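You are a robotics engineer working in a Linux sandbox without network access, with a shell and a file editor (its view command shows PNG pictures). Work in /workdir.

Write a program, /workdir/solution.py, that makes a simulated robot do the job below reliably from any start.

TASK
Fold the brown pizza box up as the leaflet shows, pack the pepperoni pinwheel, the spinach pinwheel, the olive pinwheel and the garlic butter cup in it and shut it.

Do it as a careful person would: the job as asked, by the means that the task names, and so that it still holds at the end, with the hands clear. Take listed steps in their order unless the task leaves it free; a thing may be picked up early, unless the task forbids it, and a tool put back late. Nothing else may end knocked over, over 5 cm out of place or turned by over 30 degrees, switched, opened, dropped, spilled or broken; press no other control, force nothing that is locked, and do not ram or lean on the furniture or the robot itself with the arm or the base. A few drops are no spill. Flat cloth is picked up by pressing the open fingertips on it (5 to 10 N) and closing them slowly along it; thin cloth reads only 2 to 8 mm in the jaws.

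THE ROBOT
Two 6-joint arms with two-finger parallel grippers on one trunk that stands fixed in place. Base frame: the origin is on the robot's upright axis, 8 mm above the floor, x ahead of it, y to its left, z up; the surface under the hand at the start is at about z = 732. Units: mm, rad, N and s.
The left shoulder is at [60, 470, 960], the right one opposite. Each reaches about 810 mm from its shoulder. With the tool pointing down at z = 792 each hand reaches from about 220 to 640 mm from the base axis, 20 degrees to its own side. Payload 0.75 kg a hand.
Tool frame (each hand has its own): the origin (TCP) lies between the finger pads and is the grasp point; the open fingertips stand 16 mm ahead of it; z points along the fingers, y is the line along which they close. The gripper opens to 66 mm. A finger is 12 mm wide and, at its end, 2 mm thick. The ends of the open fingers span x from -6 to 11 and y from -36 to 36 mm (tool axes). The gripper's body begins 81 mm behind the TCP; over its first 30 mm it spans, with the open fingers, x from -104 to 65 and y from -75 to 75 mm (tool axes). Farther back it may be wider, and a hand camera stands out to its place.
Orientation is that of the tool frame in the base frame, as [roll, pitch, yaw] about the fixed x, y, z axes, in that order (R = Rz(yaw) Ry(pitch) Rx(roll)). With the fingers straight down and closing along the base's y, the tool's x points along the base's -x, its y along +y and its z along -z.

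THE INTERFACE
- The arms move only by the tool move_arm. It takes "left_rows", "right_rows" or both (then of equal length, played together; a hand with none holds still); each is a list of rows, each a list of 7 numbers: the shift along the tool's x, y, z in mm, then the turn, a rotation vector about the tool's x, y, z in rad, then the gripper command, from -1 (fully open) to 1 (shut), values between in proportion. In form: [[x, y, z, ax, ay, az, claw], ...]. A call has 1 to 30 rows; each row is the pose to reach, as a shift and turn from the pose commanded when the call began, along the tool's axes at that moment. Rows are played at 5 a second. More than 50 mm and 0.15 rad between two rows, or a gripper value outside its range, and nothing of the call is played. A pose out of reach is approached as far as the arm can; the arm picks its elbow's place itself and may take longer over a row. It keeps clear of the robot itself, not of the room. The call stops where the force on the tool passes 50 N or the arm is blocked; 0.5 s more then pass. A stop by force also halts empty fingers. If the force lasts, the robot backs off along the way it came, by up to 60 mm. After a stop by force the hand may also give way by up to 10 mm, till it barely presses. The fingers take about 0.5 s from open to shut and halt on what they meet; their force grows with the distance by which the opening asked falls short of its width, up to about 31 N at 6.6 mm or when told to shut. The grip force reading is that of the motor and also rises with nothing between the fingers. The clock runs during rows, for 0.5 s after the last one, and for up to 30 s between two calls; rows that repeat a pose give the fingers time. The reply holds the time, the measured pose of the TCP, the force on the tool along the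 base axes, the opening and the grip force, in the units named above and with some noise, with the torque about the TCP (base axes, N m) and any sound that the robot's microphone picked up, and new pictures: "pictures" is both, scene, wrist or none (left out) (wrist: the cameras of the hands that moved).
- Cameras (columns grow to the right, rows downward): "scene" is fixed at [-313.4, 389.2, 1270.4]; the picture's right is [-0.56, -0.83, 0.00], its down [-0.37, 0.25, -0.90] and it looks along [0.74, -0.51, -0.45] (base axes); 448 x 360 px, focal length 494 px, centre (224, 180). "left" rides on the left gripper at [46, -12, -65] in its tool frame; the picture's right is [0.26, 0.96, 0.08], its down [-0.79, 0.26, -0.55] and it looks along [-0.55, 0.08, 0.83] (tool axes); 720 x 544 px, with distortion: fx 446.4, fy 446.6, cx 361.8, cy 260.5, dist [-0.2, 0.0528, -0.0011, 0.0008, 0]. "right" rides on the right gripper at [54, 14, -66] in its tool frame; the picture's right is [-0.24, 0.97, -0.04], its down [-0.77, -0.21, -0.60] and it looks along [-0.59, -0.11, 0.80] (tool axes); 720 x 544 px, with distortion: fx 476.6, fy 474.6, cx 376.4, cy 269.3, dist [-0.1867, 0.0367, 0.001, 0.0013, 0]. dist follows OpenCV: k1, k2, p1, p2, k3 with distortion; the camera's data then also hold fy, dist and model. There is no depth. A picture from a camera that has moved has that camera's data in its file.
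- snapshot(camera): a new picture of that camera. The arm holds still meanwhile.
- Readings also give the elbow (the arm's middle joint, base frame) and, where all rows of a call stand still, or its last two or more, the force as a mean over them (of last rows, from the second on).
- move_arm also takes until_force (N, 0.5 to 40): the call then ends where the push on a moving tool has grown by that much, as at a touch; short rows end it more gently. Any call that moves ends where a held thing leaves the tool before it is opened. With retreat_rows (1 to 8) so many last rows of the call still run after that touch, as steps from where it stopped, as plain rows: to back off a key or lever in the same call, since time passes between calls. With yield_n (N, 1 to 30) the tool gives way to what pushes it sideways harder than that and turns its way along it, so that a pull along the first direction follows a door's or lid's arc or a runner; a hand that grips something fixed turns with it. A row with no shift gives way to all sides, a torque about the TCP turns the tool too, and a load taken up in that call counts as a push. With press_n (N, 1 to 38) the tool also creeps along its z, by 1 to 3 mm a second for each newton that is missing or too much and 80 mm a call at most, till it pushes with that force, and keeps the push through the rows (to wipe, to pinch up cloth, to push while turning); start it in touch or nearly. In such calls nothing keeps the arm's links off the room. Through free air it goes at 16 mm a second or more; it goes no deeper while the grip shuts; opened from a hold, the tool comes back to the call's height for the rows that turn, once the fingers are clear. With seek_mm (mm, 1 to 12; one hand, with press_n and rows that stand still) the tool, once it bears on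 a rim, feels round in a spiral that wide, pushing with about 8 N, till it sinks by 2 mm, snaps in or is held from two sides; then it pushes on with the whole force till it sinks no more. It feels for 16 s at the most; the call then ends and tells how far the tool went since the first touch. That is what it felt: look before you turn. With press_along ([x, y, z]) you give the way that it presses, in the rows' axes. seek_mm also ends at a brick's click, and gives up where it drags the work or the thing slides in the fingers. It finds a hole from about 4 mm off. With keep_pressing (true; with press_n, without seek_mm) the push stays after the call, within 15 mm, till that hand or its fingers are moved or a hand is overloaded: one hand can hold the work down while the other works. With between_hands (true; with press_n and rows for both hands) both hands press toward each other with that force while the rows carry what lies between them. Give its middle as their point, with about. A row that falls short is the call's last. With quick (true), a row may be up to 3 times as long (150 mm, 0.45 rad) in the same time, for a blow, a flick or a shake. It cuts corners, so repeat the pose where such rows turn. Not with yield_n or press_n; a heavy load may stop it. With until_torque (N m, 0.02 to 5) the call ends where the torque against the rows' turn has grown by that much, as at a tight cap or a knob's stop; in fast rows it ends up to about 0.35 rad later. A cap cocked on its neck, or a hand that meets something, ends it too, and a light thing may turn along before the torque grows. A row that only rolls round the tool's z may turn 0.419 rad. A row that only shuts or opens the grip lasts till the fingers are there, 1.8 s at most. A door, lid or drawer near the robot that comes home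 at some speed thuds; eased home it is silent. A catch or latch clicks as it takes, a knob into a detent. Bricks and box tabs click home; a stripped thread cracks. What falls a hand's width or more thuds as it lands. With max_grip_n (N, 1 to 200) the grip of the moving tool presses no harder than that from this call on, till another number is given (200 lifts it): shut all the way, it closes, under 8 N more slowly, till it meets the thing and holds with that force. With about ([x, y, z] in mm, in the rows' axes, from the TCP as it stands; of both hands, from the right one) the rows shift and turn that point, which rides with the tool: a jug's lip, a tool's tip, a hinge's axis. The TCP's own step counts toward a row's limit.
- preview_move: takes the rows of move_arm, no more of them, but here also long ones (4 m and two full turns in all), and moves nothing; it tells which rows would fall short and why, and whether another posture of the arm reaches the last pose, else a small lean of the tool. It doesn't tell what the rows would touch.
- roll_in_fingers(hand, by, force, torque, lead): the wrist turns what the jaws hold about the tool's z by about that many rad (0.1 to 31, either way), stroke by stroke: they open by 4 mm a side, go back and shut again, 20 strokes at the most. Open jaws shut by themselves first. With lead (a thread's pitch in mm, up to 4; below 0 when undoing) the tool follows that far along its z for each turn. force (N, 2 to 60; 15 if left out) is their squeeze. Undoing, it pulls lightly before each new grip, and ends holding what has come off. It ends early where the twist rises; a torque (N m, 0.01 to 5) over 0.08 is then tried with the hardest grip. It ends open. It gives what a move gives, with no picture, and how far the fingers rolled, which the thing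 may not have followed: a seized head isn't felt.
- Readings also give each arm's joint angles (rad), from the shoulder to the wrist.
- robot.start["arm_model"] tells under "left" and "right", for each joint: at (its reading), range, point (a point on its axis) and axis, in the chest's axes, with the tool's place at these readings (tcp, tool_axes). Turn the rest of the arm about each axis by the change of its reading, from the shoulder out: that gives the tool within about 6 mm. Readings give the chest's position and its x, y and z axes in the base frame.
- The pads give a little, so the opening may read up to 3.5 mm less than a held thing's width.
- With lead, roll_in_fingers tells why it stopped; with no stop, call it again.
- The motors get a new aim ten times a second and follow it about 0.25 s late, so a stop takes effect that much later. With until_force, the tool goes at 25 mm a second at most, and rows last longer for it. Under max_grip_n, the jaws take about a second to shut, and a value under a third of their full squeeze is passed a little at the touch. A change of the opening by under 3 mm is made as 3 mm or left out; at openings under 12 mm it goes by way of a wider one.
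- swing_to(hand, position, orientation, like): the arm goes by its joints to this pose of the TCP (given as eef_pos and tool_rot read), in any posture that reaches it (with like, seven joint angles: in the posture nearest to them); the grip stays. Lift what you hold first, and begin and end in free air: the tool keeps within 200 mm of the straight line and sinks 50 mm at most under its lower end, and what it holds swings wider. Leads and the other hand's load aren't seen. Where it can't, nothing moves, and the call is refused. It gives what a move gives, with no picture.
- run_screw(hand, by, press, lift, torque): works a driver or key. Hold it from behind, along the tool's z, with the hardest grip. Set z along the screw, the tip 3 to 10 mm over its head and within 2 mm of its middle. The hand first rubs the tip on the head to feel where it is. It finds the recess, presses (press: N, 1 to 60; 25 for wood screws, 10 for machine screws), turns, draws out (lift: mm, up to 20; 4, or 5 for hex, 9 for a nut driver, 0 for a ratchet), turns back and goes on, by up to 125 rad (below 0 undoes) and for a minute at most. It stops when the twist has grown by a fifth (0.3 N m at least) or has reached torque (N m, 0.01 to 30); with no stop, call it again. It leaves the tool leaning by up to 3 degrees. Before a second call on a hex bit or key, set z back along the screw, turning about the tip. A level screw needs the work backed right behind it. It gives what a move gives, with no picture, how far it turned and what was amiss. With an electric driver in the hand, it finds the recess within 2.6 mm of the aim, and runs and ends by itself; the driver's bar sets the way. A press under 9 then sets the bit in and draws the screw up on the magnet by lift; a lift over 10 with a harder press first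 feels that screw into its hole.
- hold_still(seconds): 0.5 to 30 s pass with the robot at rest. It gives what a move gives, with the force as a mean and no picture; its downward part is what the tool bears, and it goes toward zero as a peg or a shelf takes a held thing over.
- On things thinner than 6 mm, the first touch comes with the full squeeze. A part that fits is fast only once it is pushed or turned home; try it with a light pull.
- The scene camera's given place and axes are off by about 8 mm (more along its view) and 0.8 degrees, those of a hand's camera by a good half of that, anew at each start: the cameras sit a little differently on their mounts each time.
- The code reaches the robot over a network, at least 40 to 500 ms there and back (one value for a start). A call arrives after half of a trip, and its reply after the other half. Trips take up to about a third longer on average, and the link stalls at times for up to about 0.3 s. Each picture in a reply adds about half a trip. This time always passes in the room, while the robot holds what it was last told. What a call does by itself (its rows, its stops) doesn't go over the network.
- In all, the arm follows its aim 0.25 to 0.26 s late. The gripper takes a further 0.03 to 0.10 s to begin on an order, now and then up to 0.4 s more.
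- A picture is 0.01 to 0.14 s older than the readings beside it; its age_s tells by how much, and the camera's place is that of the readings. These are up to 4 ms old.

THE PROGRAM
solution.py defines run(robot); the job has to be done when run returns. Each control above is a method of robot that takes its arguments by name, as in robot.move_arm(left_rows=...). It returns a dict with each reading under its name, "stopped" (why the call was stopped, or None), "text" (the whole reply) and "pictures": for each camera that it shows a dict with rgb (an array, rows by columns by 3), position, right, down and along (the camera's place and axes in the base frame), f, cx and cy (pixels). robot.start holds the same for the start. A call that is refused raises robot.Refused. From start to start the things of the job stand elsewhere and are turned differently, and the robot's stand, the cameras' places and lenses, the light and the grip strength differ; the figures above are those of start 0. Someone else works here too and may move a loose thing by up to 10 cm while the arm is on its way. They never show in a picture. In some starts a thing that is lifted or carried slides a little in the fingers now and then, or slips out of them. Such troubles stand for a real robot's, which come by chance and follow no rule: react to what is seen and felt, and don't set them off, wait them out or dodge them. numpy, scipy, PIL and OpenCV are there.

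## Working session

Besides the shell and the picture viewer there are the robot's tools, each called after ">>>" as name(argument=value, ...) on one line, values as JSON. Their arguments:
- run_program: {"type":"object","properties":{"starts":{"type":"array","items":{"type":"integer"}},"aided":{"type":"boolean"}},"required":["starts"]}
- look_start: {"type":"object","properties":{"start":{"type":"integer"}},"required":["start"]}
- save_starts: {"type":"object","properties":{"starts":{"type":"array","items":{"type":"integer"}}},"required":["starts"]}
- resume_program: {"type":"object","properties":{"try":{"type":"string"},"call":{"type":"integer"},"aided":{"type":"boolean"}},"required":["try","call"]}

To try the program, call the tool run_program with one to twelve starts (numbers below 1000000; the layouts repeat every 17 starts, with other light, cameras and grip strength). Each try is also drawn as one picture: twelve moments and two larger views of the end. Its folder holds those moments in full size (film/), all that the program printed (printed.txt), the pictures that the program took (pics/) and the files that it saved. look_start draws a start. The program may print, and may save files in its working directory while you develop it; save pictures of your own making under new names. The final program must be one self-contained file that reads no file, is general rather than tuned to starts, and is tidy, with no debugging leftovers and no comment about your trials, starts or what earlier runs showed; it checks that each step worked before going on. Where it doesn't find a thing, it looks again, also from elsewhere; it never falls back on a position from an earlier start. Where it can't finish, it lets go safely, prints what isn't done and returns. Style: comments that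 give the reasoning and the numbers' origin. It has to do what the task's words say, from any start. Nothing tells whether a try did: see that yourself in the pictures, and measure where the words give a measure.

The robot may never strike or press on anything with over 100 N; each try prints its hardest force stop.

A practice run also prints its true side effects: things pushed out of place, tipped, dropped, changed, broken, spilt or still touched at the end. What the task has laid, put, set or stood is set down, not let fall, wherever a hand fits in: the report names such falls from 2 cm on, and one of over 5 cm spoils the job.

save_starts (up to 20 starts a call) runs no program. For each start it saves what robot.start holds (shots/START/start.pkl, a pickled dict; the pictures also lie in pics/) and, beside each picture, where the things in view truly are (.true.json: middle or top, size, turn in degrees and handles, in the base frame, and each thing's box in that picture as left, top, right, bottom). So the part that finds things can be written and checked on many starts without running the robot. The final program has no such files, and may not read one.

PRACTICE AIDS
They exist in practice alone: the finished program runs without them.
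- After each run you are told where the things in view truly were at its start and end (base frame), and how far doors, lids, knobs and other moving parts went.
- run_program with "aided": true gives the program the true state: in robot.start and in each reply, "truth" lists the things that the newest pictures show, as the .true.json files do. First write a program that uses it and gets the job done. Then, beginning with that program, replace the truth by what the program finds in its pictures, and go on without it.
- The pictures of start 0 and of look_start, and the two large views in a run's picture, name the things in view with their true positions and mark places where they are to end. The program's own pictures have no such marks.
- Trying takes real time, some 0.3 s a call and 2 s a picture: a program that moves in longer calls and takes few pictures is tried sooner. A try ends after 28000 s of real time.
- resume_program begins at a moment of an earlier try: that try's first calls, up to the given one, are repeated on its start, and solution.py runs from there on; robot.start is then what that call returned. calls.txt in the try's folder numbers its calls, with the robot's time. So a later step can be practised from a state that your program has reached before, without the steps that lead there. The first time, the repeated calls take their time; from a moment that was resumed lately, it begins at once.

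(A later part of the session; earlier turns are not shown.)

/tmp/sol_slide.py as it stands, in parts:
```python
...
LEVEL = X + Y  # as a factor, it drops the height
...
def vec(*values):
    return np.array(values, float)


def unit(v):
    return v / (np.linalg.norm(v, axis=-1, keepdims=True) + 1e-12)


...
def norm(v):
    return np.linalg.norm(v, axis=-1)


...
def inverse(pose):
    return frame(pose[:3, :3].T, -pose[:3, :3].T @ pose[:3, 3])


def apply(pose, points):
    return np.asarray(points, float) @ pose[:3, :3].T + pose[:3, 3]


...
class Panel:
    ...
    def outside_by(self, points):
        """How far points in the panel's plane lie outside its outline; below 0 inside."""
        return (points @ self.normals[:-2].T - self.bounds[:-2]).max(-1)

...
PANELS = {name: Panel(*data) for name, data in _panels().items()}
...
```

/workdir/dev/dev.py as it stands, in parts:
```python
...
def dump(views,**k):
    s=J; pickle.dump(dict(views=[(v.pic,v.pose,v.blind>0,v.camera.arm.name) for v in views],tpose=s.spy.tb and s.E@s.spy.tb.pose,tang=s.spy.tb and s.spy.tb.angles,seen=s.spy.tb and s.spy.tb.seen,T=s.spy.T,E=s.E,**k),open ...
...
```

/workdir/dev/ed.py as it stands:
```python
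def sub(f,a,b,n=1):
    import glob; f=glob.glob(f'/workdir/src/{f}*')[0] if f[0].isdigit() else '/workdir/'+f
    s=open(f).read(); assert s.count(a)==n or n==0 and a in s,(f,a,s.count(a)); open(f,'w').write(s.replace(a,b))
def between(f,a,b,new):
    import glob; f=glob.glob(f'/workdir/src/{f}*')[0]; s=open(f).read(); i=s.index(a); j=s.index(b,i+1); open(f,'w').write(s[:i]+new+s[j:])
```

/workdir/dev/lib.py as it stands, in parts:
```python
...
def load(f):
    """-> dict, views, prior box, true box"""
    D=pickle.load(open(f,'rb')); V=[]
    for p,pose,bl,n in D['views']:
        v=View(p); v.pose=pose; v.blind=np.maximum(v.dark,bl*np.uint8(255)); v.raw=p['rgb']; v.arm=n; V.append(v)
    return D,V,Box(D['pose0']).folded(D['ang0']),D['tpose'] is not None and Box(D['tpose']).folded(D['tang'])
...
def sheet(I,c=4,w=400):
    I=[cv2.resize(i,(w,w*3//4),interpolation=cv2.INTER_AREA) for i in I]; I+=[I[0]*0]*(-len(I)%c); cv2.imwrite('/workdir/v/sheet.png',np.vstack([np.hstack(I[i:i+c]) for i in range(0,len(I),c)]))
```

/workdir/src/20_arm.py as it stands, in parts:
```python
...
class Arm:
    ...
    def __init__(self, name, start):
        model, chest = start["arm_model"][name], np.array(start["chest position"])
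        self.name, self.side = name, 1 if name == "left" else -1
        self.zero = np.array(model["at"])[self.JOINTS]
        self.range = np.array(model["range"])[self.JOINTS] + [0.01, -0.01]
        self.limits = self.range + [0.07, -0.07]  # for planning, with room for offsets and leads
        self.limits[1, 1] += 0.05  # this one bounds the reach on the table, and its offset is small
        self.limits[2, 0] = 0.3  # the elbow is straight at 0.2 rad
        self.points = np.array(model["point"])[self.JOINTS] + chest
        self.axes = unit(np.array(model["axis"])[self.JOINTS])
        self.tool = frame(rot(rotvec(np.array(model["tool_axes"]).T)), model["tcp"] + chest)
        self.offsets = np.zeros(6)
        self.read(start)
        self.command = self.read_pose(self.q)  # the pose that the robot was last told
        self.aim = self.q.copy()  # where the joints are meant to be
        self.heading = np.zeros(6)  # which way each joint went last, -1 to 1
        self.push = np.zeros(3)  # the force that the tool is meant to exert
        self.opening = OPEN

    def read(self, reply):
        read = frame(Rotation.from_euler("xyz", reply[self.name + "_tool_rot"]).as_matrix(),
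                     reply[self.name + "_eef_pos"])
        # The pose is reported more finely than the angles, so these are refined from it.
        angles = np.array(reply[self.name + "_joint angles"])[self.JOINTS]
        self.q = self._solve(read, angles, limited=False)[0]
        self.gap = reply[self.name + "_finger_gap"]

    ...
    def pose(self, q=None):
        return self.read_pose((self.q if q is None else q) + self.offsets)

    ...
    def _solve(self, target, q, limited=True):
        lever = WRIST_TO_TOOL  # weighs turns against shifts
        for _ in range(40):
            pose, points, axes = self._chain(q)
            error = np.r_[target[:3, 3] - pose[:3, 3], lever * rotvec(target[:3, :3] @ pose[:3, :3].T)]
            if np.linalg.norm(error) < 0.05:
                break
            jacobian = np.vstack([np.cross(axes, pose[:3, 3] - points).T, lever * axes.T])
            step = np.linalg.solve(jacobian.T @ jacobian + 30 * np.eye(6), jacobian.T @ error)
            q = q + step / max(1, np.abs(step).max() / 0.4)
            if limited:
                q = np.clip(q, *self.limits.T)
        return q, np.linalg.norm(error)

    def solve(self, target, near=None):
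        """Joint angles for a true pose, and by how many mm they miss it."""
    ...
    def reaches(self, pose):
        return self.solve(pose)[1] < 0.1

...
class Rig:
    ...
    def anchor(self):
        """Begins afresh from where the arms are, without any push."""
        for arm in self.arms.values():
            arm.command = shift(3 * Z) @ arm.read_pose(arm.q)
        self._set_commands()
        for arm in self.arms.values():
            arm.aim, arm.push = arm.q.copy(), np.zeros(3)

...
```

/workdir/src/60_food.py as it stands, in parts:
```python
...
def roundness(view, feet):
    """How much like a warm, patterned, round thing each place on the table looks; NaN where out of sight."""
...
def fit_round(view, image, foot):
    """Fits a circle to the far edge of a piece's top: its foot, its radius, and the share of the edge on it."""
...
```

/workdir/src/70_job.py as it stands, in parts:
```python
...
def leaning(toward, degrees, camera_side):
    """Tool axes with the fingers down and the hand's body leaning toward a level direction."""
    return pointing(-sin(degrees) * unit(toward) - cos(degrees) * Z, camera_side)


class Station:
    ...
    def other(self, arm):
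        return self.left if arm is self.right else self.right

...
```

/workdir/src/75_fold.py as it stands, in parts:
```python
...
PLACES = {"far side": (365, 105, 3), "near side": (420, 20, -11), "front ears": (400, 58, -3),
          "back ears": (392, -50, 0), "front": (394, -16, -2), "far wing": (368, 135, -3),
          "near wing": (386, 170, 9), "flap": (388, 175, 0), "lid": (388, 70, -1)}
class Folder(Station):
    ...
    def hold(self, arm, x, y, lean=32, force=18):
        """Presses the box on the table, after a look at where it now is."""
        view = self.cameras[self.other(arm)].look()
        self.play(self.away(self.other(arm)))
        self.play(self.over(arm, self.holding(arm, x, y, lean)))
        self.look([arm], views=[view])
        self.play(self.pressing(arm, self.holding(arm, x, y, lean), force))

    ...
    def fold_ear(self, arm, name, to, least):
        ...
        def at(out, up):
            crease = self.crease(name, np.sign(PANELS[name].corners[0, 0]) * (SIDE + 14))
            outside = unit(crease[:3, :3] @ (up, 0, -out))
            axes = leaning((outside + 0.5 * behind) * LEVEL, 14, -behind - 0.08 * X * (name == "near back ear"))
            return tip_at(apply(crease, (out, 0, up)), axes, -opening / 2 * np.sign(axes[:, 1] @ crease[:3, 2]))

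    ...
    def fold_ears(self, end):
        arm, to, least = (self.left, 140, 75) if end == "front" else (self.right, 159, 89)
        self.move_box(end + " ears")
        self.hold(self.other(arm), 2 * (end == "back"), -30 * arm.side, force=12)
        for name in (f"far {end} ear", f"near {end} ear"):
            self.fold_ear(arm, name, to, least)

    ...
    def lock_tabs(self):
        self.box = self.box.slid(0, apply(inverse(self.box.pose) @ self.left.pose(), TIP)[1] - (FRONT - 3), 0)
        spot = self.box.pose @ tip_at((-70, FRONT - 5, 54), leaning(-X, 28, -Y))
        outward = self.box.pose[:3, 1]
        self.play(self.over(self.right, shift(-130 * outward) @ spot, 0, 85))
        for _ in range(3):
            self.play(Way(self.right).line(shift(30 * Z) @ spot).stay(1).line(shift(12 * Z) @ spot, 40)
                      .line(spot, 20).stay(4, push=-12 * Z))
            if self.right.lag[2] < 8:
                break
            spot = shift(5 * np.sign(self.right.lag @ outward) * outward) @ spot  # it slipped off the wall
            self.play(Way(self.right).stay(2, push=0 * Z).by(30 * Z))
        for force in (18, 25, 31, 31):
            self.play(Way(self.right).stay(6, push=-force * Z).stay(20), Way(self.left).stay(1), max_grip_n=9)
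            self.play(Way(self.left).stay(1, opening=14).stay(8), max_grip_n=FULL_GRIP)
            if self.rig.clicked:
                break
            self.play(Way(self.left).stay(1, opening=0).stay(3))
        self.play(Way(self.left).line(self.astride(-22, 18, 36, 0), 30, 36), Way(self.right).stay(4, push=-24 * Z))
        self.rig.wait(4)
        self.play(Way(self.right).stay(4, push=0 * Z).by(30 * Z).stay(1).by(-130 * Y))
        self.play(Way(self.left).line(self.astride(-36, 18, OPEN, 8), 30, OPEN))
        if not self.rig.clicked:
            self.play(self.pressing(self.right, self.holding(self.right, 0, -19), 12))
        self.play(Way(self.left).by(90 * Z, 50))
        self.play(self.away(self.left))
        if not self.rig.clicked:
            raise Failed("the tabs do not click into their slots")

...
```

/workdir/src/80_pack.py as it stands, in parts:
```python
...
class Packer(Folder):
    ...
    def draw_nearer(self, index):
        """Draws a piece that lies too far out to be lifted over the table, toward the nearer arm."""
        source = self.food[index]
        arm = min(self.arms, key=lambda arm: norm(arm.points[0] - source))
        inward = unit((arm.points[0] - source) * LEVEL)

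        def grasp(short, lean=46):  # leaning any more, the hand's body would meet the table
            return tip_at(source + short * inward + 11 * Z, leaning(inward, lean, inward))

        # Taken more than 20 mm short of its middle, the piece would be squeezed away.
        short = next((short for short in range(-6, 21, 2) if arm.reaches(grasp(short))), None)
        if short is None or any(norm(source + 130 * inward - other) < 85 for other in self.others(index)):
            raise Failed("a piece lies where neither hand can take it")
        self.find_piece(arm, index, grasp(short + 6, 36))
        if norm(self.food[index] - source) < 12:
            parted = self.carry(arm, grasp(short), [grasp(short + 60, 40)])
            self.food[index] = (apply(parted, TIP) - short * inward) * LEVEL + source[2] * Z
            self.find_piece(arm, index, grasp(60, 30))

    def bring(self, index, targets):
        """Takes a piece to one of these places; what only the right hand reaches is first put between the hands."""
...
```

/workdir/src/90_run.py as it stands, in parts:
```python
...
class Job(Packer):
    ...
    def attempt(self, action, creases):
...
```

```bash
cd /workdir && python3 - <<'EOF'
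exec(open('/workdir/dev/ed.py').read())
sub('75','self.hold(self.other(arm), 2 * (end == "back"), -30 * arm.side, force=12)','self.hold(self.other(arm), 0, -30 if end == "front" else 33, force=12)')
sub('75','leaning(-X, 28, -Y))','leaning(-X - 0.22 * Y, 29, -Y))')
sub('75','"front": (394, -16, -2)','"front": (400, -16, 0)')
sub('75','-behind - 0.08 * X','-behind - 0.06 * X')
sub('75','"back ears": (392, -50, 0)','"back ears": (391, -52, 1)')
EOF
./mk centre-open,shut; ./win -b | grep -A1 "^roll\|^bears"; ./mk fears-roll;  (OFF=8,11,-3 CMD=18 ./mock > /tmp/m1 & OFF=-8,-11,3 CMD=18 ./mock > /tmp/m2; wait); cat /tmp/m1 /tmp/m2 | grep "cmd\|cj1\|celb\|cben\|FAIL\|seconds\|elbow" | cut -c1-200; ./lg 069_130 'STEP bears' 'DONE bears' 220 | tail -22
```

```text
bears 391.0 -52.0 1 [(30, 'r:bend'), (3, 'r:bend'), (-5, 'r:bend')] best 386.0 -52.0 1 [35, -1, -1]
    joint (0.07, 5, 'r:bend', -1, 1, -1)
--
roll 400.0 -16.0 0 [(10, 'l:right_sides'), (15, 'r:lock_tabs'), (29, 'l:bend')] best 400.0 -6.0 0 [16, 15, 36]
    joint (0.08, 1, 'l:roll_over', 1, -1, -1)
   bend:1183 fold_ear:1232 {'hands': 22.75, 'cmd': 17.25} l:fFE l:nFE r:nBE 
   bend:1187 fold_ear:1232 {'hands': 22.75, 'cmd': 17.25} l:fFE l:nFE 
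   bend:1191 fold_ear:1232 {'hands': 22.75, 'cmd': 17.25} l:fFE l:nFE front 
   roll_over:1298 finish_front:1332 {'box': 0.05} l:fFE l:far tab l:front l:inner seconds 470.2
   bend:1183 fold_ear:1232 {'hands': 22.76, 'cmd': 17.62} l:fFE l:nFE r:nBE 
   bend:1187 fold_ear:1232 {'hands': 22.76, 'cmd': 17.62} l:fFE l:nFE 
   bend:1191 fold_ear:1232 {'hands': 22.76, 'cmd': 17.62} l:fFE l:nFE front 
   roll_over:1298 finish_front:1332 {'box': 0.06} l:fFE l:far tab l:front l:inner seconds 460.4
[313 750s] P bend:1172 r[57 -53 14] d[1.6 0.9 0.1] F[-5 -6 2] g31.9/0.1
[314 751s] P bend:1172 r[57 -53 14] d[1.6 0.9 0.1] F[-4 -6 2] g31.9/0.0
[315 752s] P bend:1172 r[57 -53 14] d[1.6 0.9 0.1] F[-5 -4 1] g31.9/0.0
[316 753s] P bend:1172 r[57 -53 14] d[1.7 0.9 0.1] F[-5 -5 2] g31.9/0.0
[317 754s] P bend:1172 r[57 -53 14] d[1.7 0.9 0.1] F[-4 -5 2] g31.9/0.1
[318 756s] P bend:1172 r[57 -53 14] d[1.7 0.9 0.1] F[-4 -5 2] g31.9/0.1
[319 757s] P bend:1172 r[57 -53 14] d[1.7 0.9 0.1] F[-5 -5 2] g31.9/0.0
[320 758s] P bend:1172 r[57 -53 14] d[1.7 0.9 0.1] F[-4 -4 1] g31.9/0.0
[321 761s] P bend:1176 r[33 -114 72] d[-0 -0 -1.3] F[-2 0 -4] g31.9/0.0 | fS=79 fBE=94
[322] L fold_ear:1219 n55 0.94 e[0.3 -1.2 0] fBE:96/94
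[324 770s] P bend:1168 r[-58 -53 15] d[-0.5 0.1 0.1] F[-5 -6 2] g31.9/0.0 | nS=79 nBE=159
[325 771s] P bend:1172 r[-58 -53 15] d[-0.3 0.6 0.2] F[-5 -6 1] g31.9/0.0
[326 772s] P bend:1172 r[-58 -53 15] d[-0.3 0.6 0.2] F[-5 -6 0] g31.9/0.1
[327 773s] P bend:1172 r[-58 -53 15] d[-0.3 0.6 0.4] F[-6 -6 2] g31.9/0.0
[328 774s] P bend:1172 r[-58 -53 15] d[-0.3 0.6 0.4] F[-5 -5 2] g31.9/0.0 | fBE=93
[329 775s] P bend:1172 r[-58 -53 15] d[-0.3 0.6 0.4] F[-5 -6 1] g31.9/0.0
[330 776s] P bend:1172 r[-58 -53 15] d[-0.3 0.6 0.4] F[-5 -6 1] g31.9/0.1
[331 778s] P bend:1172 r[-58 -53 15] d[-0.3 0.6 0.4] F[-5 -7 1] g31.9/0.0
[332 779s] P bend:1172 r[-58 -53 15] d[-0.3 0.6 0.4] F[-5 -5 2] g31.9/0.1
[333 782s] P bend:1176 r[-36 -114 72] d[-1.1 -0.3 -1.9] F[-2 -1 -4] g31.9/0.1 | nS=78 nBE=94
[334] L fold_ear:1219 n75 0.89 e[-0.4 -0.1 0] nBE:96/94
[336 783s] DONE bears
```

```bash
cd /workdir && python3 - <<'EOF'
exec(open('/workdir/dev/ed.py').read())
sub('75','"front": (400, -16, 0)','"front": (400, -10, 0)')
EOF
cat >> dev/exp.py <<'EOF'
def far(j): j.rig.anchor(); j.surveys=[(0,[])]; j.attempt(j.clear_table,[])
EOF
./mk far 069_134 begin; sed -n 89,93p runs/069_start134/calls.txt | cut -c1-150
```

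```text
resume runs/069_start134 31
89 192.8 s move_arm
90 192.8 s snapshot
91 194.3 s move_arm
92 197.2 s swing_to
93 198.0 s swing_to
```

>>> resume_program(try="069_start134", call=91, aided=true)

```text
start 134: the program ran to its end; ended at 576 s after 152 calls; force stops 0; side effects: none; picture: runs/070_start134/film.png
truly, at the start (base frame, mm): brown pizza box middle [348.0, -289.0, 734.0], turned 164.0 degrees; pepperoni pinwheel middle [554.0, 44.0, 742.0], turned 82.0 degrees; brown pizza box inside top [347.0, -290.0, 736.0], turned 164.0 degrees; spinach pinwheel middle [430.0, 63.0, 742.0], turned 151.0 degrees; olive pinwheel middle [469.0, -36.0, 742.0], turned 133.0 degrees; garlic butter cup middle [325.0, 100.0, 744.0], turned 145.0 degrees; brown pizza box front wall middle [381.0, -171.0, 734.0], turned to -0.0 degrees (shut 90.0, open 0.0); brown pizza box wall top middle [389.0, -144.0, 734.0], turned to -0.0 degrees (shut 90.0, open 0.0); brown pizza box inner wall middle [397.0, -116.0, 734.0], turned to 0.0 degrees (shut 90.0, open 0.0); brown pizza box right front ear middle [269.0, -139.0, 734.0], turned to -0.0 degrees (shut 90.0, open 0.0); brown pizza box left front ear middle [494.0, -203.0, 734.0], turned to -0.0 degrees (shut 90.0, open 0.0); brown pizza box right side middle [235.0, -256.0, 734.0], turned to 0.0 degrees (shut 90.0, open 0.0); brown pizza box left side middle [460.0, -321.0, 734.0], turned to 0.0 degrees (shut 90.0, open 0.0); brown pizza box back wall middle [314.0, -406.0, 734.0], turned to -0.0 degrees (shut 90.0, open 0.0); brown pizza box right back ear middle [201.0, -373.0, 734.0], turned to 0.0 degrees (shut 90.0, open 0.0); brown pizza box left back ear middle [426.0, -438.0, 734.0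], turned to 0.0 degrees (shut 90.0, open 0.0)
truly, at the end (base frame, mm): brown pizza box middle [348.0, -289.0, 734.0], turned 164.0 degrees; pepperoni pinwheel middle [651.0, -2.0, 742.0], turned 73.0 degrees; brown pizza box inside top [347.0, -290.0, 736.0], turned 164.0 degrees; spinach pinwheel middle [487.0, 398.0, 742.0], turned -171.0 degrees; olive pinwheel middle [408.0, 398.0, 742.0], turned -158.0 degrees; garlic butter cup middle [565.0, 399.0, 744.0], turned -172.0 degrees; brown pizza box back wall middle [314.0, -406.0, 734.0], turned to -0.0 degrees (shut 90.0, open 0.0); brown pizza box left side middle [460.0, -321.0, 734.0], turned to 0.0 degrees (shut 90.0, open 0.0); brown pizza box left back ear middle [426.0, -438.0, 734.0], turned to 0.0 degrees (shut 90.0, open 0.0); brown pizza box right side middle [235.0, -256.0, 734.0], turned to 0.0 degrees (shut 90.0, open 0.0); brown pizza box right back ear middle [201.0, -373.0, 734.0], turned to 0.0 degrees (shut 90.0, open 0.0); brown pizza box front wall middle [381.0, -171.0, 734.0], turned to -0.0 degrees (shut 90.0, open 0.0); brown pizza box left front ear middle [494.0, -203.0, 734.0], turned to -0.0 degrees (shut 90.0, open 0.0); brown pizza box wall top middle [389.0, -144.0, 734.0], turned to -0.0 degrees (shut 90.0, open 0.0); brown pizza box lid middle [281.0, -519.0, 734.0], turned to 0.0 degrees (shut 90.0, open 0.0); brown pizza box right front ear middle [269.0, -139.0, 734.0], turned to -0.0 degrees (shut 90.0, open 0.0)
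truly, parts that move: brown pizza box front wall turns from 90 (shut) to 0 (open) degrees: -0 at the start, -0 to -0 on the way, -0 at the end; brown pizza box wall top turns from 90 (shut) to 0 (open) degrees: -0 at the start, -0 to -0 on the way, -0 at the end; brown pizza box inner wall turns from 90 (shut) to 0 (open) degrees: 0 at the start, 0 to 0 on the way, 0 at the end; brown pizza box right front ear turns from 90 (shut) to 0 (open) degrees: -0 at the start, -0 to -0 on the way, -0 at the end; brown pizza box left front ear turns from 90 (shut) to 0 (open) degrees: -0 at the start, -0 to -0 on the way, -0 at the end; brown pizza box right side turns from 90 (shut) to 0 (open) degrees: 0 at the start, 0 to 0 on the way, 0 at the end; brown pizza box left side turns from 90 (shut) to 0 (open) degrees: 0 at the start, 0 to 0 on the way, 0 at the end; brown pizza box back wall turns from 90 (shut) to 0 (open) degrees: -0 at the start, -0 to -0 on the way, -0 at the end
```

```bash
cd /workdir && ./lg 070_134 'STEP' '' 150 | grep -v "search_food\|let_go\|r\[1[678] " | sed -n 10,62p
```

```text
[53 228s] P carry:1563 l[46 275 35] d[-1 -0.3 -0.2] F[6 -5 -5] g45.2/3.4
[54 232s] P carry:1563 l[-127 674 34] d[0.5 -1.7 -0.3] F[4 -2 -3] g45.2/2.6
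[55 233s] P carry:1563 l[-129 676 3] d[-1.2 0.2 0.8] F[-4 1 6] g45.4/3.4
[56 235s] P carry:1568 l[-127 676 68] d[0 0.1 -0.1] F[-0 -0 -4] g66.0/0.1
[57 237s] P find_piece:1481 r[19 -43 178] d[0.4 -0.8 0.5] F[-5 -2 -2] g66.0/0.2
[58 238s] P find_piece:1482 l[-161 652 63] d[1 0.3 -0.1] F[5 -2 -3] g66.0/0.1
[59] FOOD 1v [408 395]oli[-3.7 -4] [577 398]gar[8 -0.3] [488 395]spi[-2.6 -2.6]
[61 247s] P find_piece:1482 l[132 388 65] d[-0.7 -0.2 1.1] F[1 -0 2] g66.0/0.0
[62] FOOD 1v [628 8]pep[-4.3 1.4]
[63 250s] P carry:1552 l[185 365 10] d[-0.6 -0.9 1] F[-9 7 3] g66.0/0.1
[64 256s] P carry:1553 l[186 364 12] d[0.4 -2 2.1] F[-2 2 2] g0.3/0.1
[65 258s] P carry:1568 l[185 364 70] d[-0.8 -1.4 1.4] F[10 -8 -3] g65.6/0.0
[66 260s] P find_piece:1481 r[19 -42 178] d[0 -0.7 0.4] F[-6 -2 -1] g66.0/0.2
[67 262s] P find_piece:1482 l[93 403 64] d[-0.6 -0.4 0.9] F[7 -6 -4] g65.6/0.1
[68] FOOD 1v [639 -4]pep[-8 3.4]
[69 270s] P find_piece:1481 l[-168 591 178] d[0.6 -0.2 0.5] F[5 -3 -1] g65.6/0.1
[70 274s] P find_piece:1482 r[161 298 65] d[-0.6 1.2 1.8] F[2 2 2] g66.0/0.2 | 347 -289 734 yaw -16
[71] FOOD 1v [638 -11]pep[-9 -3]
[72 278s] P carry:1552 r[194 345 11] d[-0.9 0.7 1.6] F[-10 -8 5] g66.0/0.1 | 348 -289 734 yaw -16
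[73 283s] P carry:1553 r[194 346 12] d[-0.5 1.7 2.5] F[-10 -9 3] g0.0/4.8
[74 286s] P carry:1568 r[194 345 68] d[-1 0.7 -0.3] F[10 8 -3] g65.6/0.0
[75 287s] P find_piece:1481 l[-169 592 179] d[-0.4 0.5 0.7] F[-5 2 -1] g65.6/0.1
[76 289s] P find_piece:1482 r[140 268 63] d[-1.6 0.7 -0.2] F[9 6 -4] g65.6/0.1
[77] FOOD 1v [641 2]pep[-9.1 -4.2]
[78 295s] P find_piece:1481 r[20 -41 176] d[1.2 0.8 -1.5] F[6 3 -0] g65.6/0.0
[79 301s] P find_piece:1482 l[132 391 64] d[-0.7 -0.1 0.7] F[1 -1 2] g65.6/0.1
[80] FOOD 1v [643 9]pep[-7.4 3]
[81 304s] P carry:1552 l[186 368 11] d[-0.1 -1.3 1.1] F[-9 6 4] g65.6/0.1
[82 310s] P carry:1553 l[189 368 13] d[2.4 -0.8 3.3] F[-2 2 1] g0.0/10.5
[83 312s] P carry:1568 l[185 367 70] d[-1.2 -1.5 1.1] F[10 -7 -2] g66.0/0.1
[85 316s] P find_piece:1482 l[103 402 63] d[-0.6 -0.8 -0] F[8 -6 -3] g66.0/0.1
[86] FOOD 1v [642 -2]pep[-5.9 2.7]
[87 323s] P find_piece:1481 l[-168 590 179] d[1 -1 0.8] F[6 -2 -1] g66.0/0.1
[88 328s] P find_piece:1482 r[162 296 65] d[-0.3 -0.1 1.9] F[2 1 2] g65.6/0.1 | 347 -289 734 yaw -16
[89] FOOD 1v [640 -8]pep[-8.7 -3.1]
[90 331s] P carry:1552 r[194 345 11] d[-1 1.2 1] F[-9 -8 4] g65.6/0.1 | 348 -289 734 yaw -16
[91 337s] P carry:1553 r[194 346 11] d[-0.9 2.1 1.9] F[-9 -8 3] g0.0/9.3
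[92 339s] P carry:1568 r[193 345 68] d[-1.3 1.1 -0.5] F[10 8 -3] g65.6/0.1
[93 340s] P find_piece:1481 l[-169 591 178] d[-0.2 0.3 0.2] F[-4 2 -1] g66.0/0.1
[94 342s] P find_piece:1482 r[142 271 62] d[-1.7 1 -1.1] F[9 7 -4] g65.6/0.1
[95] FOOD 1v [642 3]pep[-9.1 -3.4]
[96 348s] P find_piece:1481 r[20 -40 177] d[1.1 1.4 -0.9] F[6 4 -1] g65.6/0.1
[97 355s] P find_piece:1482 l[134 391 65] d[0.2 -0.2 1.2] F[1 -1 3] g66.0/0.0
[98] FOOD 1v [645 9]pep[-6.4 2.8]
[99 358s] P carry:1552 l[186 369 11] d[-0.5 -0.7 1.9] F[-9 6 3] g66.0/0.0
[100 364s] P carry:1553 l[187 368 12] d[0.5 -1.8 2.4] F[-8 6 3] g0.2/0.1
[101 366s] P carry:1568 l[186 368 70] d[-0.4 -1.7 1.9] F[10 -8 -3] g66.0/0.1
[102 367s] P find_piece:1481 r[19 -42 177] d[0 -0.6 -0.9] F[-5 -2 -1] g65.6/0.1
[103 369s] P find_piece:1482 l[105 403 64] d[1 -1.2 0.9] F[7 -5 -3] g66.0/0.2
[104] FOOD 1v [643 -1]pep[-6 3.3]
[105 377s] P find_piece:1481 l[-168 590 178] d[0.6 -0.8 0.3] F[5 -2 -1] g66.0/0.0
[106 381s] P find_piece:1482 r[161 296 65] d[-0.1 -0 2] F[2 0 3] g65.6/0.0
[107] FOOD 1v [640 -7]pep[-9.9 -3]
```

```bash
cd /workdir && cat > dev/t_bias.py <<'EOF'
exec(open('/workdir/dev/lib.py').read())
R=[]
for g in sys.argv[2:]:
  for f in sorted(glob.glob('/workdir/runs/%s/w*_food.pkl'%g)):
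    D,V,b,t=load(f); v=V[-1]
    for k,t in D['T'].items():
        if not('pinw' in k or 'cup' in k): continue
        p=apply(D['E'],t['centre']); h=2*(p[2]-b.pose[2,3]+1.5)
        if PANELS['floor'].outside_by(apply(inverse(b.pose),p))<0: continue
        p[2]=b.pose[2,3]-1.5
        if not roundness(v,p[None])[0]>.5: continue
        d=p+18*Z-v.pose[:3,3]; u=unit(d*LEVEL)
        for i,im in enumerate((v.warmth,v.warmth+v.light)):
            ft,rad,sh=fit_round(v,im,p-4*u)
            if sh>.63 and 18<rad<31: R.append((k[:3],i,norm(d),norm(d*LEVEL)/-d[2],(ft-p)@u,(ft-p)@np.cross(Z,u),rad,h,p[0],p[1]))
pickle.dump(R,open(sys.argv[1],'wb'))
EOF
(python3 dev/t_bias.py /tmp/c1.pkl '069*' '058*' '070*' & python3 dev/t_bias.py /tmp/c2.pkl '059*' '053*'; wait)
cat > /tmp/an.py <<'EOF'
import pickle,numpy as np
R=pickle.load(open('/tmp/c1.pkl','rb'))+pickle.load(open('/tmp/c2.pkl','rb'))
for k in ('pep','spi','oli','gar'):
  for i in (0,1):
    for near in (1,0):
        A=np.array([r[2:] for r in R if r[0]==k and r[1]==i and (r[2]<200)==near and r[-1]<250]); o=[]
        for a,b in ((0,.6),(.6,.9),(.9,1.3),(1.3,2.2)):
            B=A[(A[:,1]>a)&(A[:,1]<=b)]
            o.append(f'cot{a}: n{len(B):3d} {np.median(B[:,2]):5.1f}±{B[:,2].std():.1f} r{np.median(B[:,4]):.1f}' if len(B) else '-')
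        print(k,i,'near' if near else 'far ',f'h{A[:,5].mean():.1f}',*o)
EOF
python3 /tmp/an.py
```

```text
pep 0 near h19.8 cot0: n 21   0.1±1.5 r24.3 cot0.6: n  4  -2.9±3.1 r24.3 cot0.9: n  4   0.1±1.7 r22.9 cot1.3: n 16  -7.1±2.3 r22.5
pep 0 far  h20.4 cot0: n  6   1.4±1.7 r24.6 cot0.6: n 71  -3.4±1.2 r24.6 cot0.9: n 14  -2.0±1.9 r23.2 cot1.3: n 27  -3.0±3.6 r22.6
pep 1 near h19.7 cot0: n 21   0.0±1.5 r23.8 cot0.6: n  4  -2.9±2.9 r23.9 cot0.9: n  4   0.6±2.2 r22.2 cot1.3: n 15  -4.5±1.5 r21.8
pep 1 far  h20.5 cot0: n  6   1.3±1.5 r24.1 cot0.6: n 71  -2.9±1.3 r24.0 cot0.9: n  9  -0.9±1.6 r23.6 cot1.3: n 18  -2.7±2.1 r22.1
spi 0 near h19.8 cot0: n 20  -0.4±1.3 r24.2 cot0.6: n  6  -2.0±1.6 r24.7 cot0.9: n  4  -2.0±0.5 r24.2 -
spi 0 far  h19.7 cot0: n  4   2.1±1.5 r25.2 cot0.6: n  5  -0.2±0.7 r24.5 cot0.9: n  5  -1.6±1.1 r23.5 cot1.3: n 14  -1.4±1.6 r24.4
spi 1 near h19.8 cot0: n 20  -0.7±1.3 r23.5 cot0.6: n  5  -1.7±1.4 r23.6 cot0.9: n  4  -1.4±0.4 r23.7 -
spi 1 far  h19.7 cot0: n  4   2.2±1.6 r24.4 cot0.6: n  4  -0.6±1.6 r23.9 cot0.9: n  1   0.4±0.0 r22.9 cot1.3: n 10  -2.6±1.3 r23.7
oli 0 near h20.0 cot0: n 13  -0.9±1.2 r24.7 cot0.6: n 11  -0.5±1.7 r23.7 cot0.9: n  6  -1.4±1.1 r24.6 cot1.3: n  1  -0.8±0.0 r25.2
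oli 0 far  h19.5 cot0: n  2  -0.9±1.5 r25.0 cot0.6: n  8  -0.8±0.8 r24.6 cot0.9: n  9  -0.9±1.4 r25.2 cot1.3: n 12  -0.5±2.2 r23.1
oli 1 near h20.0 cot0: n 13  -0.8±1.2 r24.0 cot0.6: n 11  -0.6±1.8 r23.1 cot0.9: n  6  -1.0±1.5 r24.1 cot1.3: n  1  -1.4±0.0 r24.5
oli 1 far  h19.4 cot0: n  2  -0.9±1.7 r24.2 cot0.6: n  4  -2.3±0.7 r23.2 cot0.9: n  3  -3.4±1.9 r23.3 cot1.3: n  5  -3.1±1.4 r22.5
gar 0 near h21.3 cot0: n 22   2.8±1.2 r22.2 cot0.6: n  3   1.7±1.4 r22.1 cot0.9: n  6   4.0±1.7 r22.6 cot1.3: n  3   1.9±0.9 r22.3
gar 0 far  h21.1 cot0: n 10   2.9±2.1 r21.8 cot0.6: n  8   3.5±0.6 r20.5 cot0.9: n  5   4.0±2.3 r21.3 cot1.3: n 16   3.4±1.9 r21.8
gar 1 near h21.3 cot0: n 22   2.8±1.2 r22.3 cot0.6: n  3   1.6±1.3 r22.2 cot0.9: n  6   4.1±1.8 r22.7 cot1.3: n  3   1.6±1.2 r24.3
gar 1 far  h21.1 cot0: n 10   2.9±2.1 r21.9 cot0.6: n  8   3.5±0.8 r20.3 cot0.9: n  5   4.1±2.3 r21.3 cot1.3: n 14   3.6±2.0 r21.9
```

```bash
cd /workdir && python3 - <<'EOF'
exec(open('/workdir/dev/ed.py').read())
sub('80','def grasp(short, lean=46):','def grasp(short, lean=49):')
sub('80','short * inward + 11 * Z','short * inward + 12 * Z')
sub('80','for short in range(-6, 21, 2) if arm.reaches(grasp(short))','for short in range(-10, 21, 2) if arm.solve(grasp(short))[1] < 2.5')
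EOF
./mk far 069_134 begin -n
```

```text
resume runs/069_start134 31
```

>>> resume_program(try="069_start134", call=91, aided=true)

```text
start 134: the program ran to its end; ended at 448 s after 112 calls; force stops 0; side effects: none; picture: runs/071_start134/film.png
truly, at the start (base frame, mm): brown pizza box middle [348.0, -289.0, 734.0], turned 164.0 degrees; pepperoni pinwheel middle [554.0, 44.0, 742.0], turned 82.0 degrees; brown pizza box inside top [347.0, -290.0, 736.0], turned 164.0 degrees; spinach pinwheel middle [430.0, 63.0, 742.0], turned 151.0 degrees; olive pinwheel middle [469.0, -36.0, 742.0], turned 133.0 degrees; garlic butter cup middle [325.0, 100.0, 744.0], turned 145.0 degrees; brown pizza box front wall middle [381.0, -171.0, 734.0], turned to -0.0 degrees (shut 90.0, open 0.0); brown pizza box wall top middle [389.0, -144.0, 734.0], turned to -0.0 degrees (shut 90.0, open 0.0); brown pizza box inner wall middle [397.0, -116.0, 734.0], turned to 0.0 degrees (shut 90.0, open 0.0); brown pizza box right front ear middle [269.0, -139.0, 734.0], turned to -0.0 degrees (shut 90.0, open 0.0); brown pizza box left front ear middle [494.0, -203.0, 734.0], turned to -0.0 degrees (shut 90.0, open 0.0); brown pizza box right side middle [235.0, -256.0, 734.0], turned to 0.0 degrees (shut 90.0, open 0.0); brown pizza box left side middle [460.0, -321.0, 734.0], turned to 0.0 degrees (shut 90.0, open 0.0); brown pizza box back wall middle [314.0, -406.0, 734.0], turned to -0.0 degrees (shut 90.0, open 0.0); brown pizza box right back ear middle [201.0, -373.0, 734.0], turned to 0.0 degrees (shut 90.0, open 0.0); brown pizza box left back ear middle [426.0, -438.0, 734.0], turned to 0.0 degrees (shut 90.0, open 0.0)
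truly, at the end (base frame, mm): brown pizza box middle [348.0, -289.0, 734.0], turned 164.0 degrees; pepperoni pinwheel middle [656.0, -1.0, 742.0], turned 87.0 degrees; brown pizza box inside top [347.0, -290.0, 736.0], turned 164.0 degrees; brown pizza box back wall middle [314.0, -406.0, 734.0], turned to -0.0 degrees (shut 90.0, open 0.0); brown pizza box left side middle [460.0, -321.0, 734.0], turned to 0.0 degrees (shut 90.0, open 0.0); brown pizza box left back ear middle [426.0, -438.0, 734.0], turned to 0.0 degrees (shut 90.0, open 0.0); brown pizza box right side middle [235.0, -256.0, 734.0], turned to 0.0 degrees (shut 90.0, open 0.0); brown pizza box right back ear middle [201.0, -373.0, 734.0], turned to 0.0 degrees (shut 90.0, open 0.0); brown pizza box front wall middle [381.0, -171.0, 734.0], turned to -0.0 degrees (shut 90.0, open 0.0); brown pizza box inner wall middle [397.0, -116.0, 734.0], turned to 0.0 degrees (shut 90.0, open 0.0); brown pizza box left front ear middle [494.0, -203.0, 734.0], turned to -0.0 degrees (shut 90.0, open 0.0); brown pizza box wall top middle [389.0, -144.0, 734.0], turned to -0.0 degrees (shut 90.0, open 0.0); brown pizza box lid middle [281.0, -519.0, 734.0], turned to 0.0 degrees (shut 90.0, open 0.0); brown pizza box right front ear middle [269.0, -139.0, 734.0], turned to -0.0 degrees (shut 90.0, open 0.0); brown pizza box left lid wing middle [383.0, -552.0, 734.0], turned to 0.0 degrees (shut 90.0, open 0.0); brown pizza box right lid wing middle [177.0, -492.0, 734.0], turned to 0.0 degrees (shut 90.0, open 0.0)
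truly, parts that move: brown pizza box front wall turns from 90 (shut) to 0 (open) degrees: -0 at the start, -0 to -0 on the way, -0 at the end; brown pizza box wall top turns from 90 (shut) to 0 (open) degrees: -0 at the start, -0 to -0 on the way, -0 at the end; brown pizza box inner wall turns from 90 (shut) to 0 (open) degrees: 0 at the start, 0 to 0 on the way, 0 at the end; brown pizza box right front ear turns from 90 (shut) to 0 (open) degrees: -0 at the start, -0 to -0 on the way, -0 at the end; brown pizza box left front ear turns from 90 (shut) to 0 (open) degrees: -0 at the start, -0 to -0 on the way, -0 at the end; brown pizza box right side turns from 90 (shut) to 0 (open) degrees: 0 at the start, 0 to 0 on the way, 0 at the end; brown pizza box left side turns from 90 (shut) to 0 (open) degrees: 0 at the start, 0 to 0 on the way, 0 at the end; brown pizza box back wall turns from 90 (shut) to 0 (open) degrees: -0 at the start, -0 to -0 on the way, -0 at the end
```

```bash
cd /workdir && ./lg 071_134 'STEP' '' 150 | grep -v "search_food\|let_go\|r\[1[6789] " | sed -n 15,52p
```

```text
[56] FOOD 1v [627 8]pep[-5.2 1.9]
[57 241s] P carry:1552 l[190 361 12] d[-0.6 -2.4 1.9] F[-4 4 3] g66.0/0.1
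[58 246s] P carry:1553 l[191 363 14] d[1.1 -1 3.2] F[-1 1 1] g0.3/0.0
[59 249s] P carry:1568 l[190 362 69] d[-0.4 -1.4 0.4] F[9 -6 -4] g65.6/0.0
[61 252s] P find_piece:1482 l[93 404 63] d[-0.1 -0.7 -0.2] F[7 -5 -3] g65.6/0.0
[62] FOOD 1v [645 -6]pep[-5.6 3]
[63 260s] P find_piece:1481 l[-168 590 178] d[0.5 -0.7 0.4] F[4 -3 -1] g65.6/0.1
[64 264s] P find_piece:1482 r[168 299 66] d[-0.8 0.6 2.4] F[2 1 2] g66.0/0.0 | 347 -289 734 yaw -16
[65] FOOD 1v [641 -12]pep[-9.2 -3.3]
[66 268s] P carry:1552 r[200 346 13] d[-1.3 0.6 1.5] F[-10 -8 5] g66.0/0.1 | 348 -289 734 yaw -16
[67 274s] P carry:1553 r[201 348 13] d[-0.7 1.6 2] F[-2 -2 1] g0.0/5.7
[68 276s] P carry:1568 r[200 346 68] d[-1.3 0.5 -0.8] F[11 8 -4] g66.0/0.2
[69 277s] P find_piece:1481 l[-170 591 178] d[-0.6 -0.2 0.4] F[-4 2 -1] g65.6/0.1
[70 279s] P find_piece:1482 r[144 268 63] d[-2.1 0.4 -0.8] F[9 8 -3] g66.0/0.0
[71] FOOD 1v [648 -1]pep[-8.9 -3.4]
[72 283s] P find_piece:1481 l[-170 591 178] d[-1.2 0.4 0.2] F[-4 1 -1] g65.6/0.0
[73 285s] P find_piece:1482 r[166 298 64] d[-0.2 -0.3 0.7] F[-8 -7 2] g66.0/0.1 | 347 -289 734 yaw -16
[74] FOOD 1v [648 -1]pep[-8.2 -2.6]
[75 288s] P carry:1552 r[199 346 11] d[-0.8 0.3 1] F[-10 -9 3] g66.0/0.1 | 348 -289 734 yaw -16
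[76 294s] P carry:1553 r[199 349 14] d[-0.7 3.2 3.1] F[-7 -4 2] g0.0/0.0
[77 296s] P carry:1568 r[198 346 68] d[-1.2 0.3 -0.3] F[11 9 -4] g65.8/0.0
[78 298s] P find_piece:1481 l[-170 592 178] d[-1.6 0.8 -0.4] F[-5 2 -0] g65.6/0.0
[79 300s] P find_piece:1482 r[146 273 63] d[-1.8 0 -0.8] F[9 8 -3] g65.8/0.0
[80] FOOD 1v [647 -1]pep[-9 -3.3]
[81 303s] P find_piece:1481 l[-170 592 178] d[-1.4 1.1 -0] F[-5 2 -1] g65.6/0.0
[82 305s] P find_piece:1482 r[166 301 65] d[-0.6 1.7 1.8] F[-5 -4 1] g65.8/0.1 | 347 -289 734 yaw -16
[83] FOOD 1v [652 2]pep[-4.8 -0.3]
[84 308s] P carry:1552 r[198 347 12] d[-1.5 1 1.4] F[-10 -8 5] g65.8/0.1 | 348 -289 734 yaw -16
[85 314s] P carry:1553 r[199 349 14] d[-0.6 3 3.5] F[1 0 1] g0.0/9.6
[86 316s] P carry:1568 r[199 347 69] d[-0.5 0.7 0.4] F[11 8 -4] g66.0/0.1
[87 318s] P find_piece:1481 l[-170 592 178] d[-0.9 0.8 -0.2] F[-4 3 -1] g65.6/0.0
[88 320s] P find_piece:1482 r[147 274 64] d[-1.3 0.9 0] F[9 7 -3] g66.0/0.1
[89] FOOD 1v [648 -1]pep[-8.5 -3.1]
[90 324s] P find_piece:1481 l[-170 592 178] d[-0.8 0.5 -0.2] F[-5 2 -2] g65.6/0.1
[91 325s] P find_piece:1482 r[165 300 65] d[-1.8 0.7 1] F[-8 -6 3] g66.0/0.1 | 347 -289 734 yaw -16
[92] FOOD 1v [648 -1]pep[-8.3 -2.6]
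[93 329s] P carry:1552 r[199 347 12] d[-0.9 0.9 1.4] F[-10 -8 4] g66.0/0.1 | 348 -289 734 yaw -16
[94 334s] P carry:1553 r[200 348 13] d[0.5 1.5 2] F[-3 -3 1] g0.0/7.3
```

```bash
cd /workdir && python3 - <<'EOF'
exec(open('/workdir/dev/ed.py').read())
sub('80','def grasp(short, lean=49):','def grasp(short, lean=47):')
sub('80','short * inward + 12 * Z','short * inward + 5 * Z')
EOF
cat >> dev/exp.py <<'EOF'
def far1(j):
    j.rig.anchor(); j.food=[vec(631,6,j.table)]; p=j.play
    def pl(*a,**k):
        p(*a,**k)
        if inspect.stack(0)[1].function=='carry':
            for c in ('left','scene'): j.spy.snapshot(camera=c)
    j.play=pl; j.draw_nearer(0)
EOF
./mk far1 069_134 begin -n; grep SURVEY runs/069_start134/printed.txt
```

```text
resume runs/069_start134 31
SURVEY True [ 344.1 -287.7  735.9] [-3.5  1.2  1.9] [ 18.3   7.3 -12.5 -33.  -10.4 -20.7] [ -3.9   2.6   0.3   5.8  16.7 -45.6]
```

>>> resume_program(try="069_start134", call=91, aided=true)

```text
start 134: the program ran to its end; ended at 223 s after 29 calls; force stops 0; side effects: none; picture: runs/072_start134/film.png
truly, at the start (base frame, mm): brown pizza box middle [348.0, -289.0, 734.0], turned 164.0 degrees; pepperoni pinwheel middle [554.0, 44.0, 742.0], turned 82.0 degrees; brown pizza box inside top [347.0, -290.0, 736.0], turned 164.0 degrees; spinach pinwheel middle [430.0, 63.0, 742.0], turned 151.0 degrees; olive pinwheel middle [469.0, -36.0, 742.0], turned 133.0 degrees; garlic butter cup middle [325.0, 100.0, 744.0], turned 145.0 degrees; brown pizza box front wall middle [381.0, -171.0, 734.0], turned to -0.0 degrees (shut 90.0, open 0.0); brown pizza box wall top middle [389.0, -144.0, 734.0], turned to -0.0 degrees (shut 90.0, open 0.0); brown pizza box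 inner wall middle [397.0, -116.0, 734.0], turned to 0.0 degrees (shut 90.0, open 0.0); brown pizza box right front ear middle [269.0, -139.0, 734.0], turned to -0.0 degrees (shut 90.0, open 0.0); brown pizza box left front ear middle [494.0, -203.0, 734.0], turned to -0.0 degrees (shut 90.0, open 0.0); brown pizza box right side middle [235.0, -256.0, 734.0], turned to 0.0 degrees (shut 90.0, open 0.0); brown pizza box left side middle [460.0, -321.0, 734.0], turned to 0.0 degrees (shut 90.0, open 0.0); brown pizza box back wall middle [314.0, -406.0, 734.0], turned to -0.0 degrees (shut 90.0, open 0.0); brown pizza box right back ear middle [201.0, -373.0, 734.0], turned to 0.0 degrees (shut 90.0, open 0.0); brown pizza box left back ear middle [426.0, -438.0, 734.0], turned to 0.0 degrees (shut 90.0, open 0.0)
truly, at the end (base frame, mm): brown pizza box middle [348.0, -289.0, 734.0], turned 164.0 degrees; pepperoni pinwheel middle [633.0, 6.0, 742.0], turned 82.0 degrees; brown pizza box inside top [347.0, -290.0, 736.0], turned 164.0 degrees; olive pinwheel middle [469.0, -36.0, 742.0], turned 133.0 degrees; brown pizza box back wall middle [314.0, -406.0, 734.0], turned to -0.0 degrees (shut 90.0, open 0.0); brown pizza box left side middle [460.0, -321.0, 734.0], turned to 0.0 degrees (shut 90.0, open 0.0); brown pizza box left back ear middle [426.0, -438.0, 734.0], turned to 0.0 degrees (shut 90.0, open 0.0); brown pizza box right side middle [235.0, -256.0, 734.0], turned to 0.0 degrees (shut 90.0, open 0.0); brown pizza box right back ear middle [201.0, -373.0, 734.0], turned to 0.0 degrees (shut 90.0, open 0.0); brown pizza box front wall middle [381.0, -171.0, 734.0], turned to -0.0 degrees (shut 90.0, open 0.0); brown pizza box left front ear middle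 [494.0, -203.0, 734.0], turned to -0.0 degrees (shut 90.0, open 0.0); brown pizza box wall top middle [389.0, -144.0, 734.0], turned to -0.0 degrees (shut 90.0, open 0.0); brown pizza box lid middle [281.0, -519.0, 734.0], turned to 0.0 degrees (shut 90.0, open 0.0); brown pizza box right front ear middle [269.0, -139.0, 734.0], turned to -0.0 degrees (shut 90.0, open 0.0); brown pizza box inner wall middle [397.0, -116.0, 734.0], turned to 0.0 degrees (shut 90.0, open 0.0); brown pizza box left lid wing middle [383.0, -552.0, 734.0], turned to 0.0 degrees (shut 90.0, open 0.0)
truly, parts that move: brown pizza box front wall turns from 90 (shut) to 0 (open) degrees: -0 at the start, -0 to -0 on the way, -0 at the end; brown pizza box wall top turns from 90 (shut) to 0 (open) degrees: -0 at the start, -0 to -0 on the way, -0 at the end; brown pizza box inner wall turns from 90 (shut) to 0 (open) degrees: 0 at the start, 0 to 0 on the way, 0 at the end; brown pizza box right front ear turns from 90 (shut) to 0 (open) degrees: -0 at the start, -0 to -0 on the way, -0 at the end; brown pizza box left front ear turns from 90 (shut) to 0 (open) degrees: -0 at the start, -0 to -0 on the way, -0 at the end; brown pizza box right side turns from 90 (shut) to 0 (open) degrees: 0 at the start, 0 to 0 on the way, 0 at the end; brown pizza box left side turns from 90 (shut) to 0 (open) degrees: 0 at the start, 0 to 0 on the way, 0 at the end; brown pizza box back wall turns from 90 (shut) to 0 (open) degrees: -0 at the start, -0 to -0 on the way, -0 at the end
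```

```bash
cd /workdir && ./lg 072_134 'STEP' '' 150; ls runs/072_start134/pics | grep png
```

```text
STEP far1 call 33
[36 198s] P pl:1950 r[19 -43 178] d[0.2 -0.8 0.1] F[-5 -2 -1] g66.0/0.0 | 348 -289 734 yaw -16
[37 200s] P pl:1950 l[130 387 64] d[-0.8 -1.4 0.6] F[-8 6 2] g66.0/0.1
[38] FOOD 1v [630 7]pep[-2.5 0.3]
[39 204s] P pl:1950 l[184 365 4] d[-0.5 -1.6 0.8] F[-9 6 3] g66.0/0.0
[42 208s] P pl:1950 l[185 364 6] d[0.5 -2.7 2.1] F[-5 4 4] g42.5/4.1
 # 45 ['stopped in row 2 (left hand): the held thing left the tool; the commanded pose is now the measured one']
[47 212s] P pl:1950 l[127 389 1] d[0 0 0] F[-2 1 3] g0.0/26.0
[50 214s] P pl:1950 l[127 387 70] d[0.8 -2.2 1.5] F[6 -5 -4] g66.0/0.0
[53 215s] P pl:1950 r[18 -43 177] d[-0.6 -1.1 -0.8] F[-5 -3 -1] g66.0/0.0
[54 217s] P pl:1950 l[92 402 64] d[-0.5 -1.9 0.7] F[7 -5 -3] g66.0/0.0
[55] FOOD 1v [626 7]pep[-6.1 2.6]
[56 220s] P pl:1950 l[-5 412 187] d[-0.1 -0.7 1.9] F[2 -1 -2] g66.0/0.0
[57] FOOD 2v [468 -35]oli[-0.5 0.7] [631 4]pep[-1.9 -0.6]
[58 222s] P pl:1950 r[18 -43 177] d[-1 -0.8 -0.9] F[-6 -2 -2] g66.0/0.0
[60 223s] DONE far1
[60 223s] END
119_left.png
120_right.png
125_left.png
128_left.png
129_scene.png
131_left.png
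132_scene.png
136_left.png
137_scene.png
139_left.png
140_scene.png
143_left.png
145_left.png
147_scene.png
```

```bash
cd /workdir && python3 -c "
import cv2,numpy as np
d='runs/072_start134/pics/'
cv2.imwrite('v/sheet.png',np.hstack([cv2.imread(d+f'{n}_left.png')[100:500,120:620] for n in (128,131,136)]))"
```

```text
(no output)
```

View /workdir/v/sheet.png

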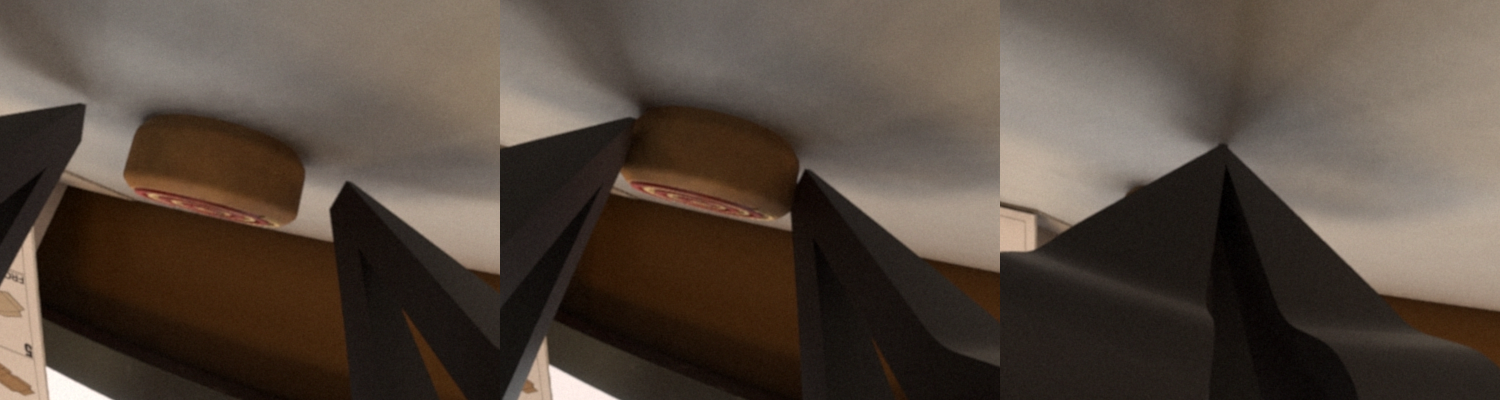

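```bash
cd /workdir && python3 - <<'EOF'
exec(open('/workdir/dev/ed.py').read())
sub('80','def grasp(short, lean=47):','def grasp(short, lean=48):')
sub('80','short * inward + 5 * Z','short * inward + 6 * Z')
sub('20','self.limits[1, 1] += 0.05  # this one bounds the reach on the table, and its offset is small','self.limits[1, 1] = self.range[1, 1]  # this one bounds the reach on the table')
sub('20','q = np.clip(q, *self.limits.T)','q = np.clip(q, *self.limits.T + self.offsets)')
sub('dev/exp.py',"j.play=pl; j.draw_nearer(0)","j.bring(0,[vec(410,395,j.table)])")
EOF
./mk far1 069_134 begin -n
```

```text
resume runs/069_start134 31
```

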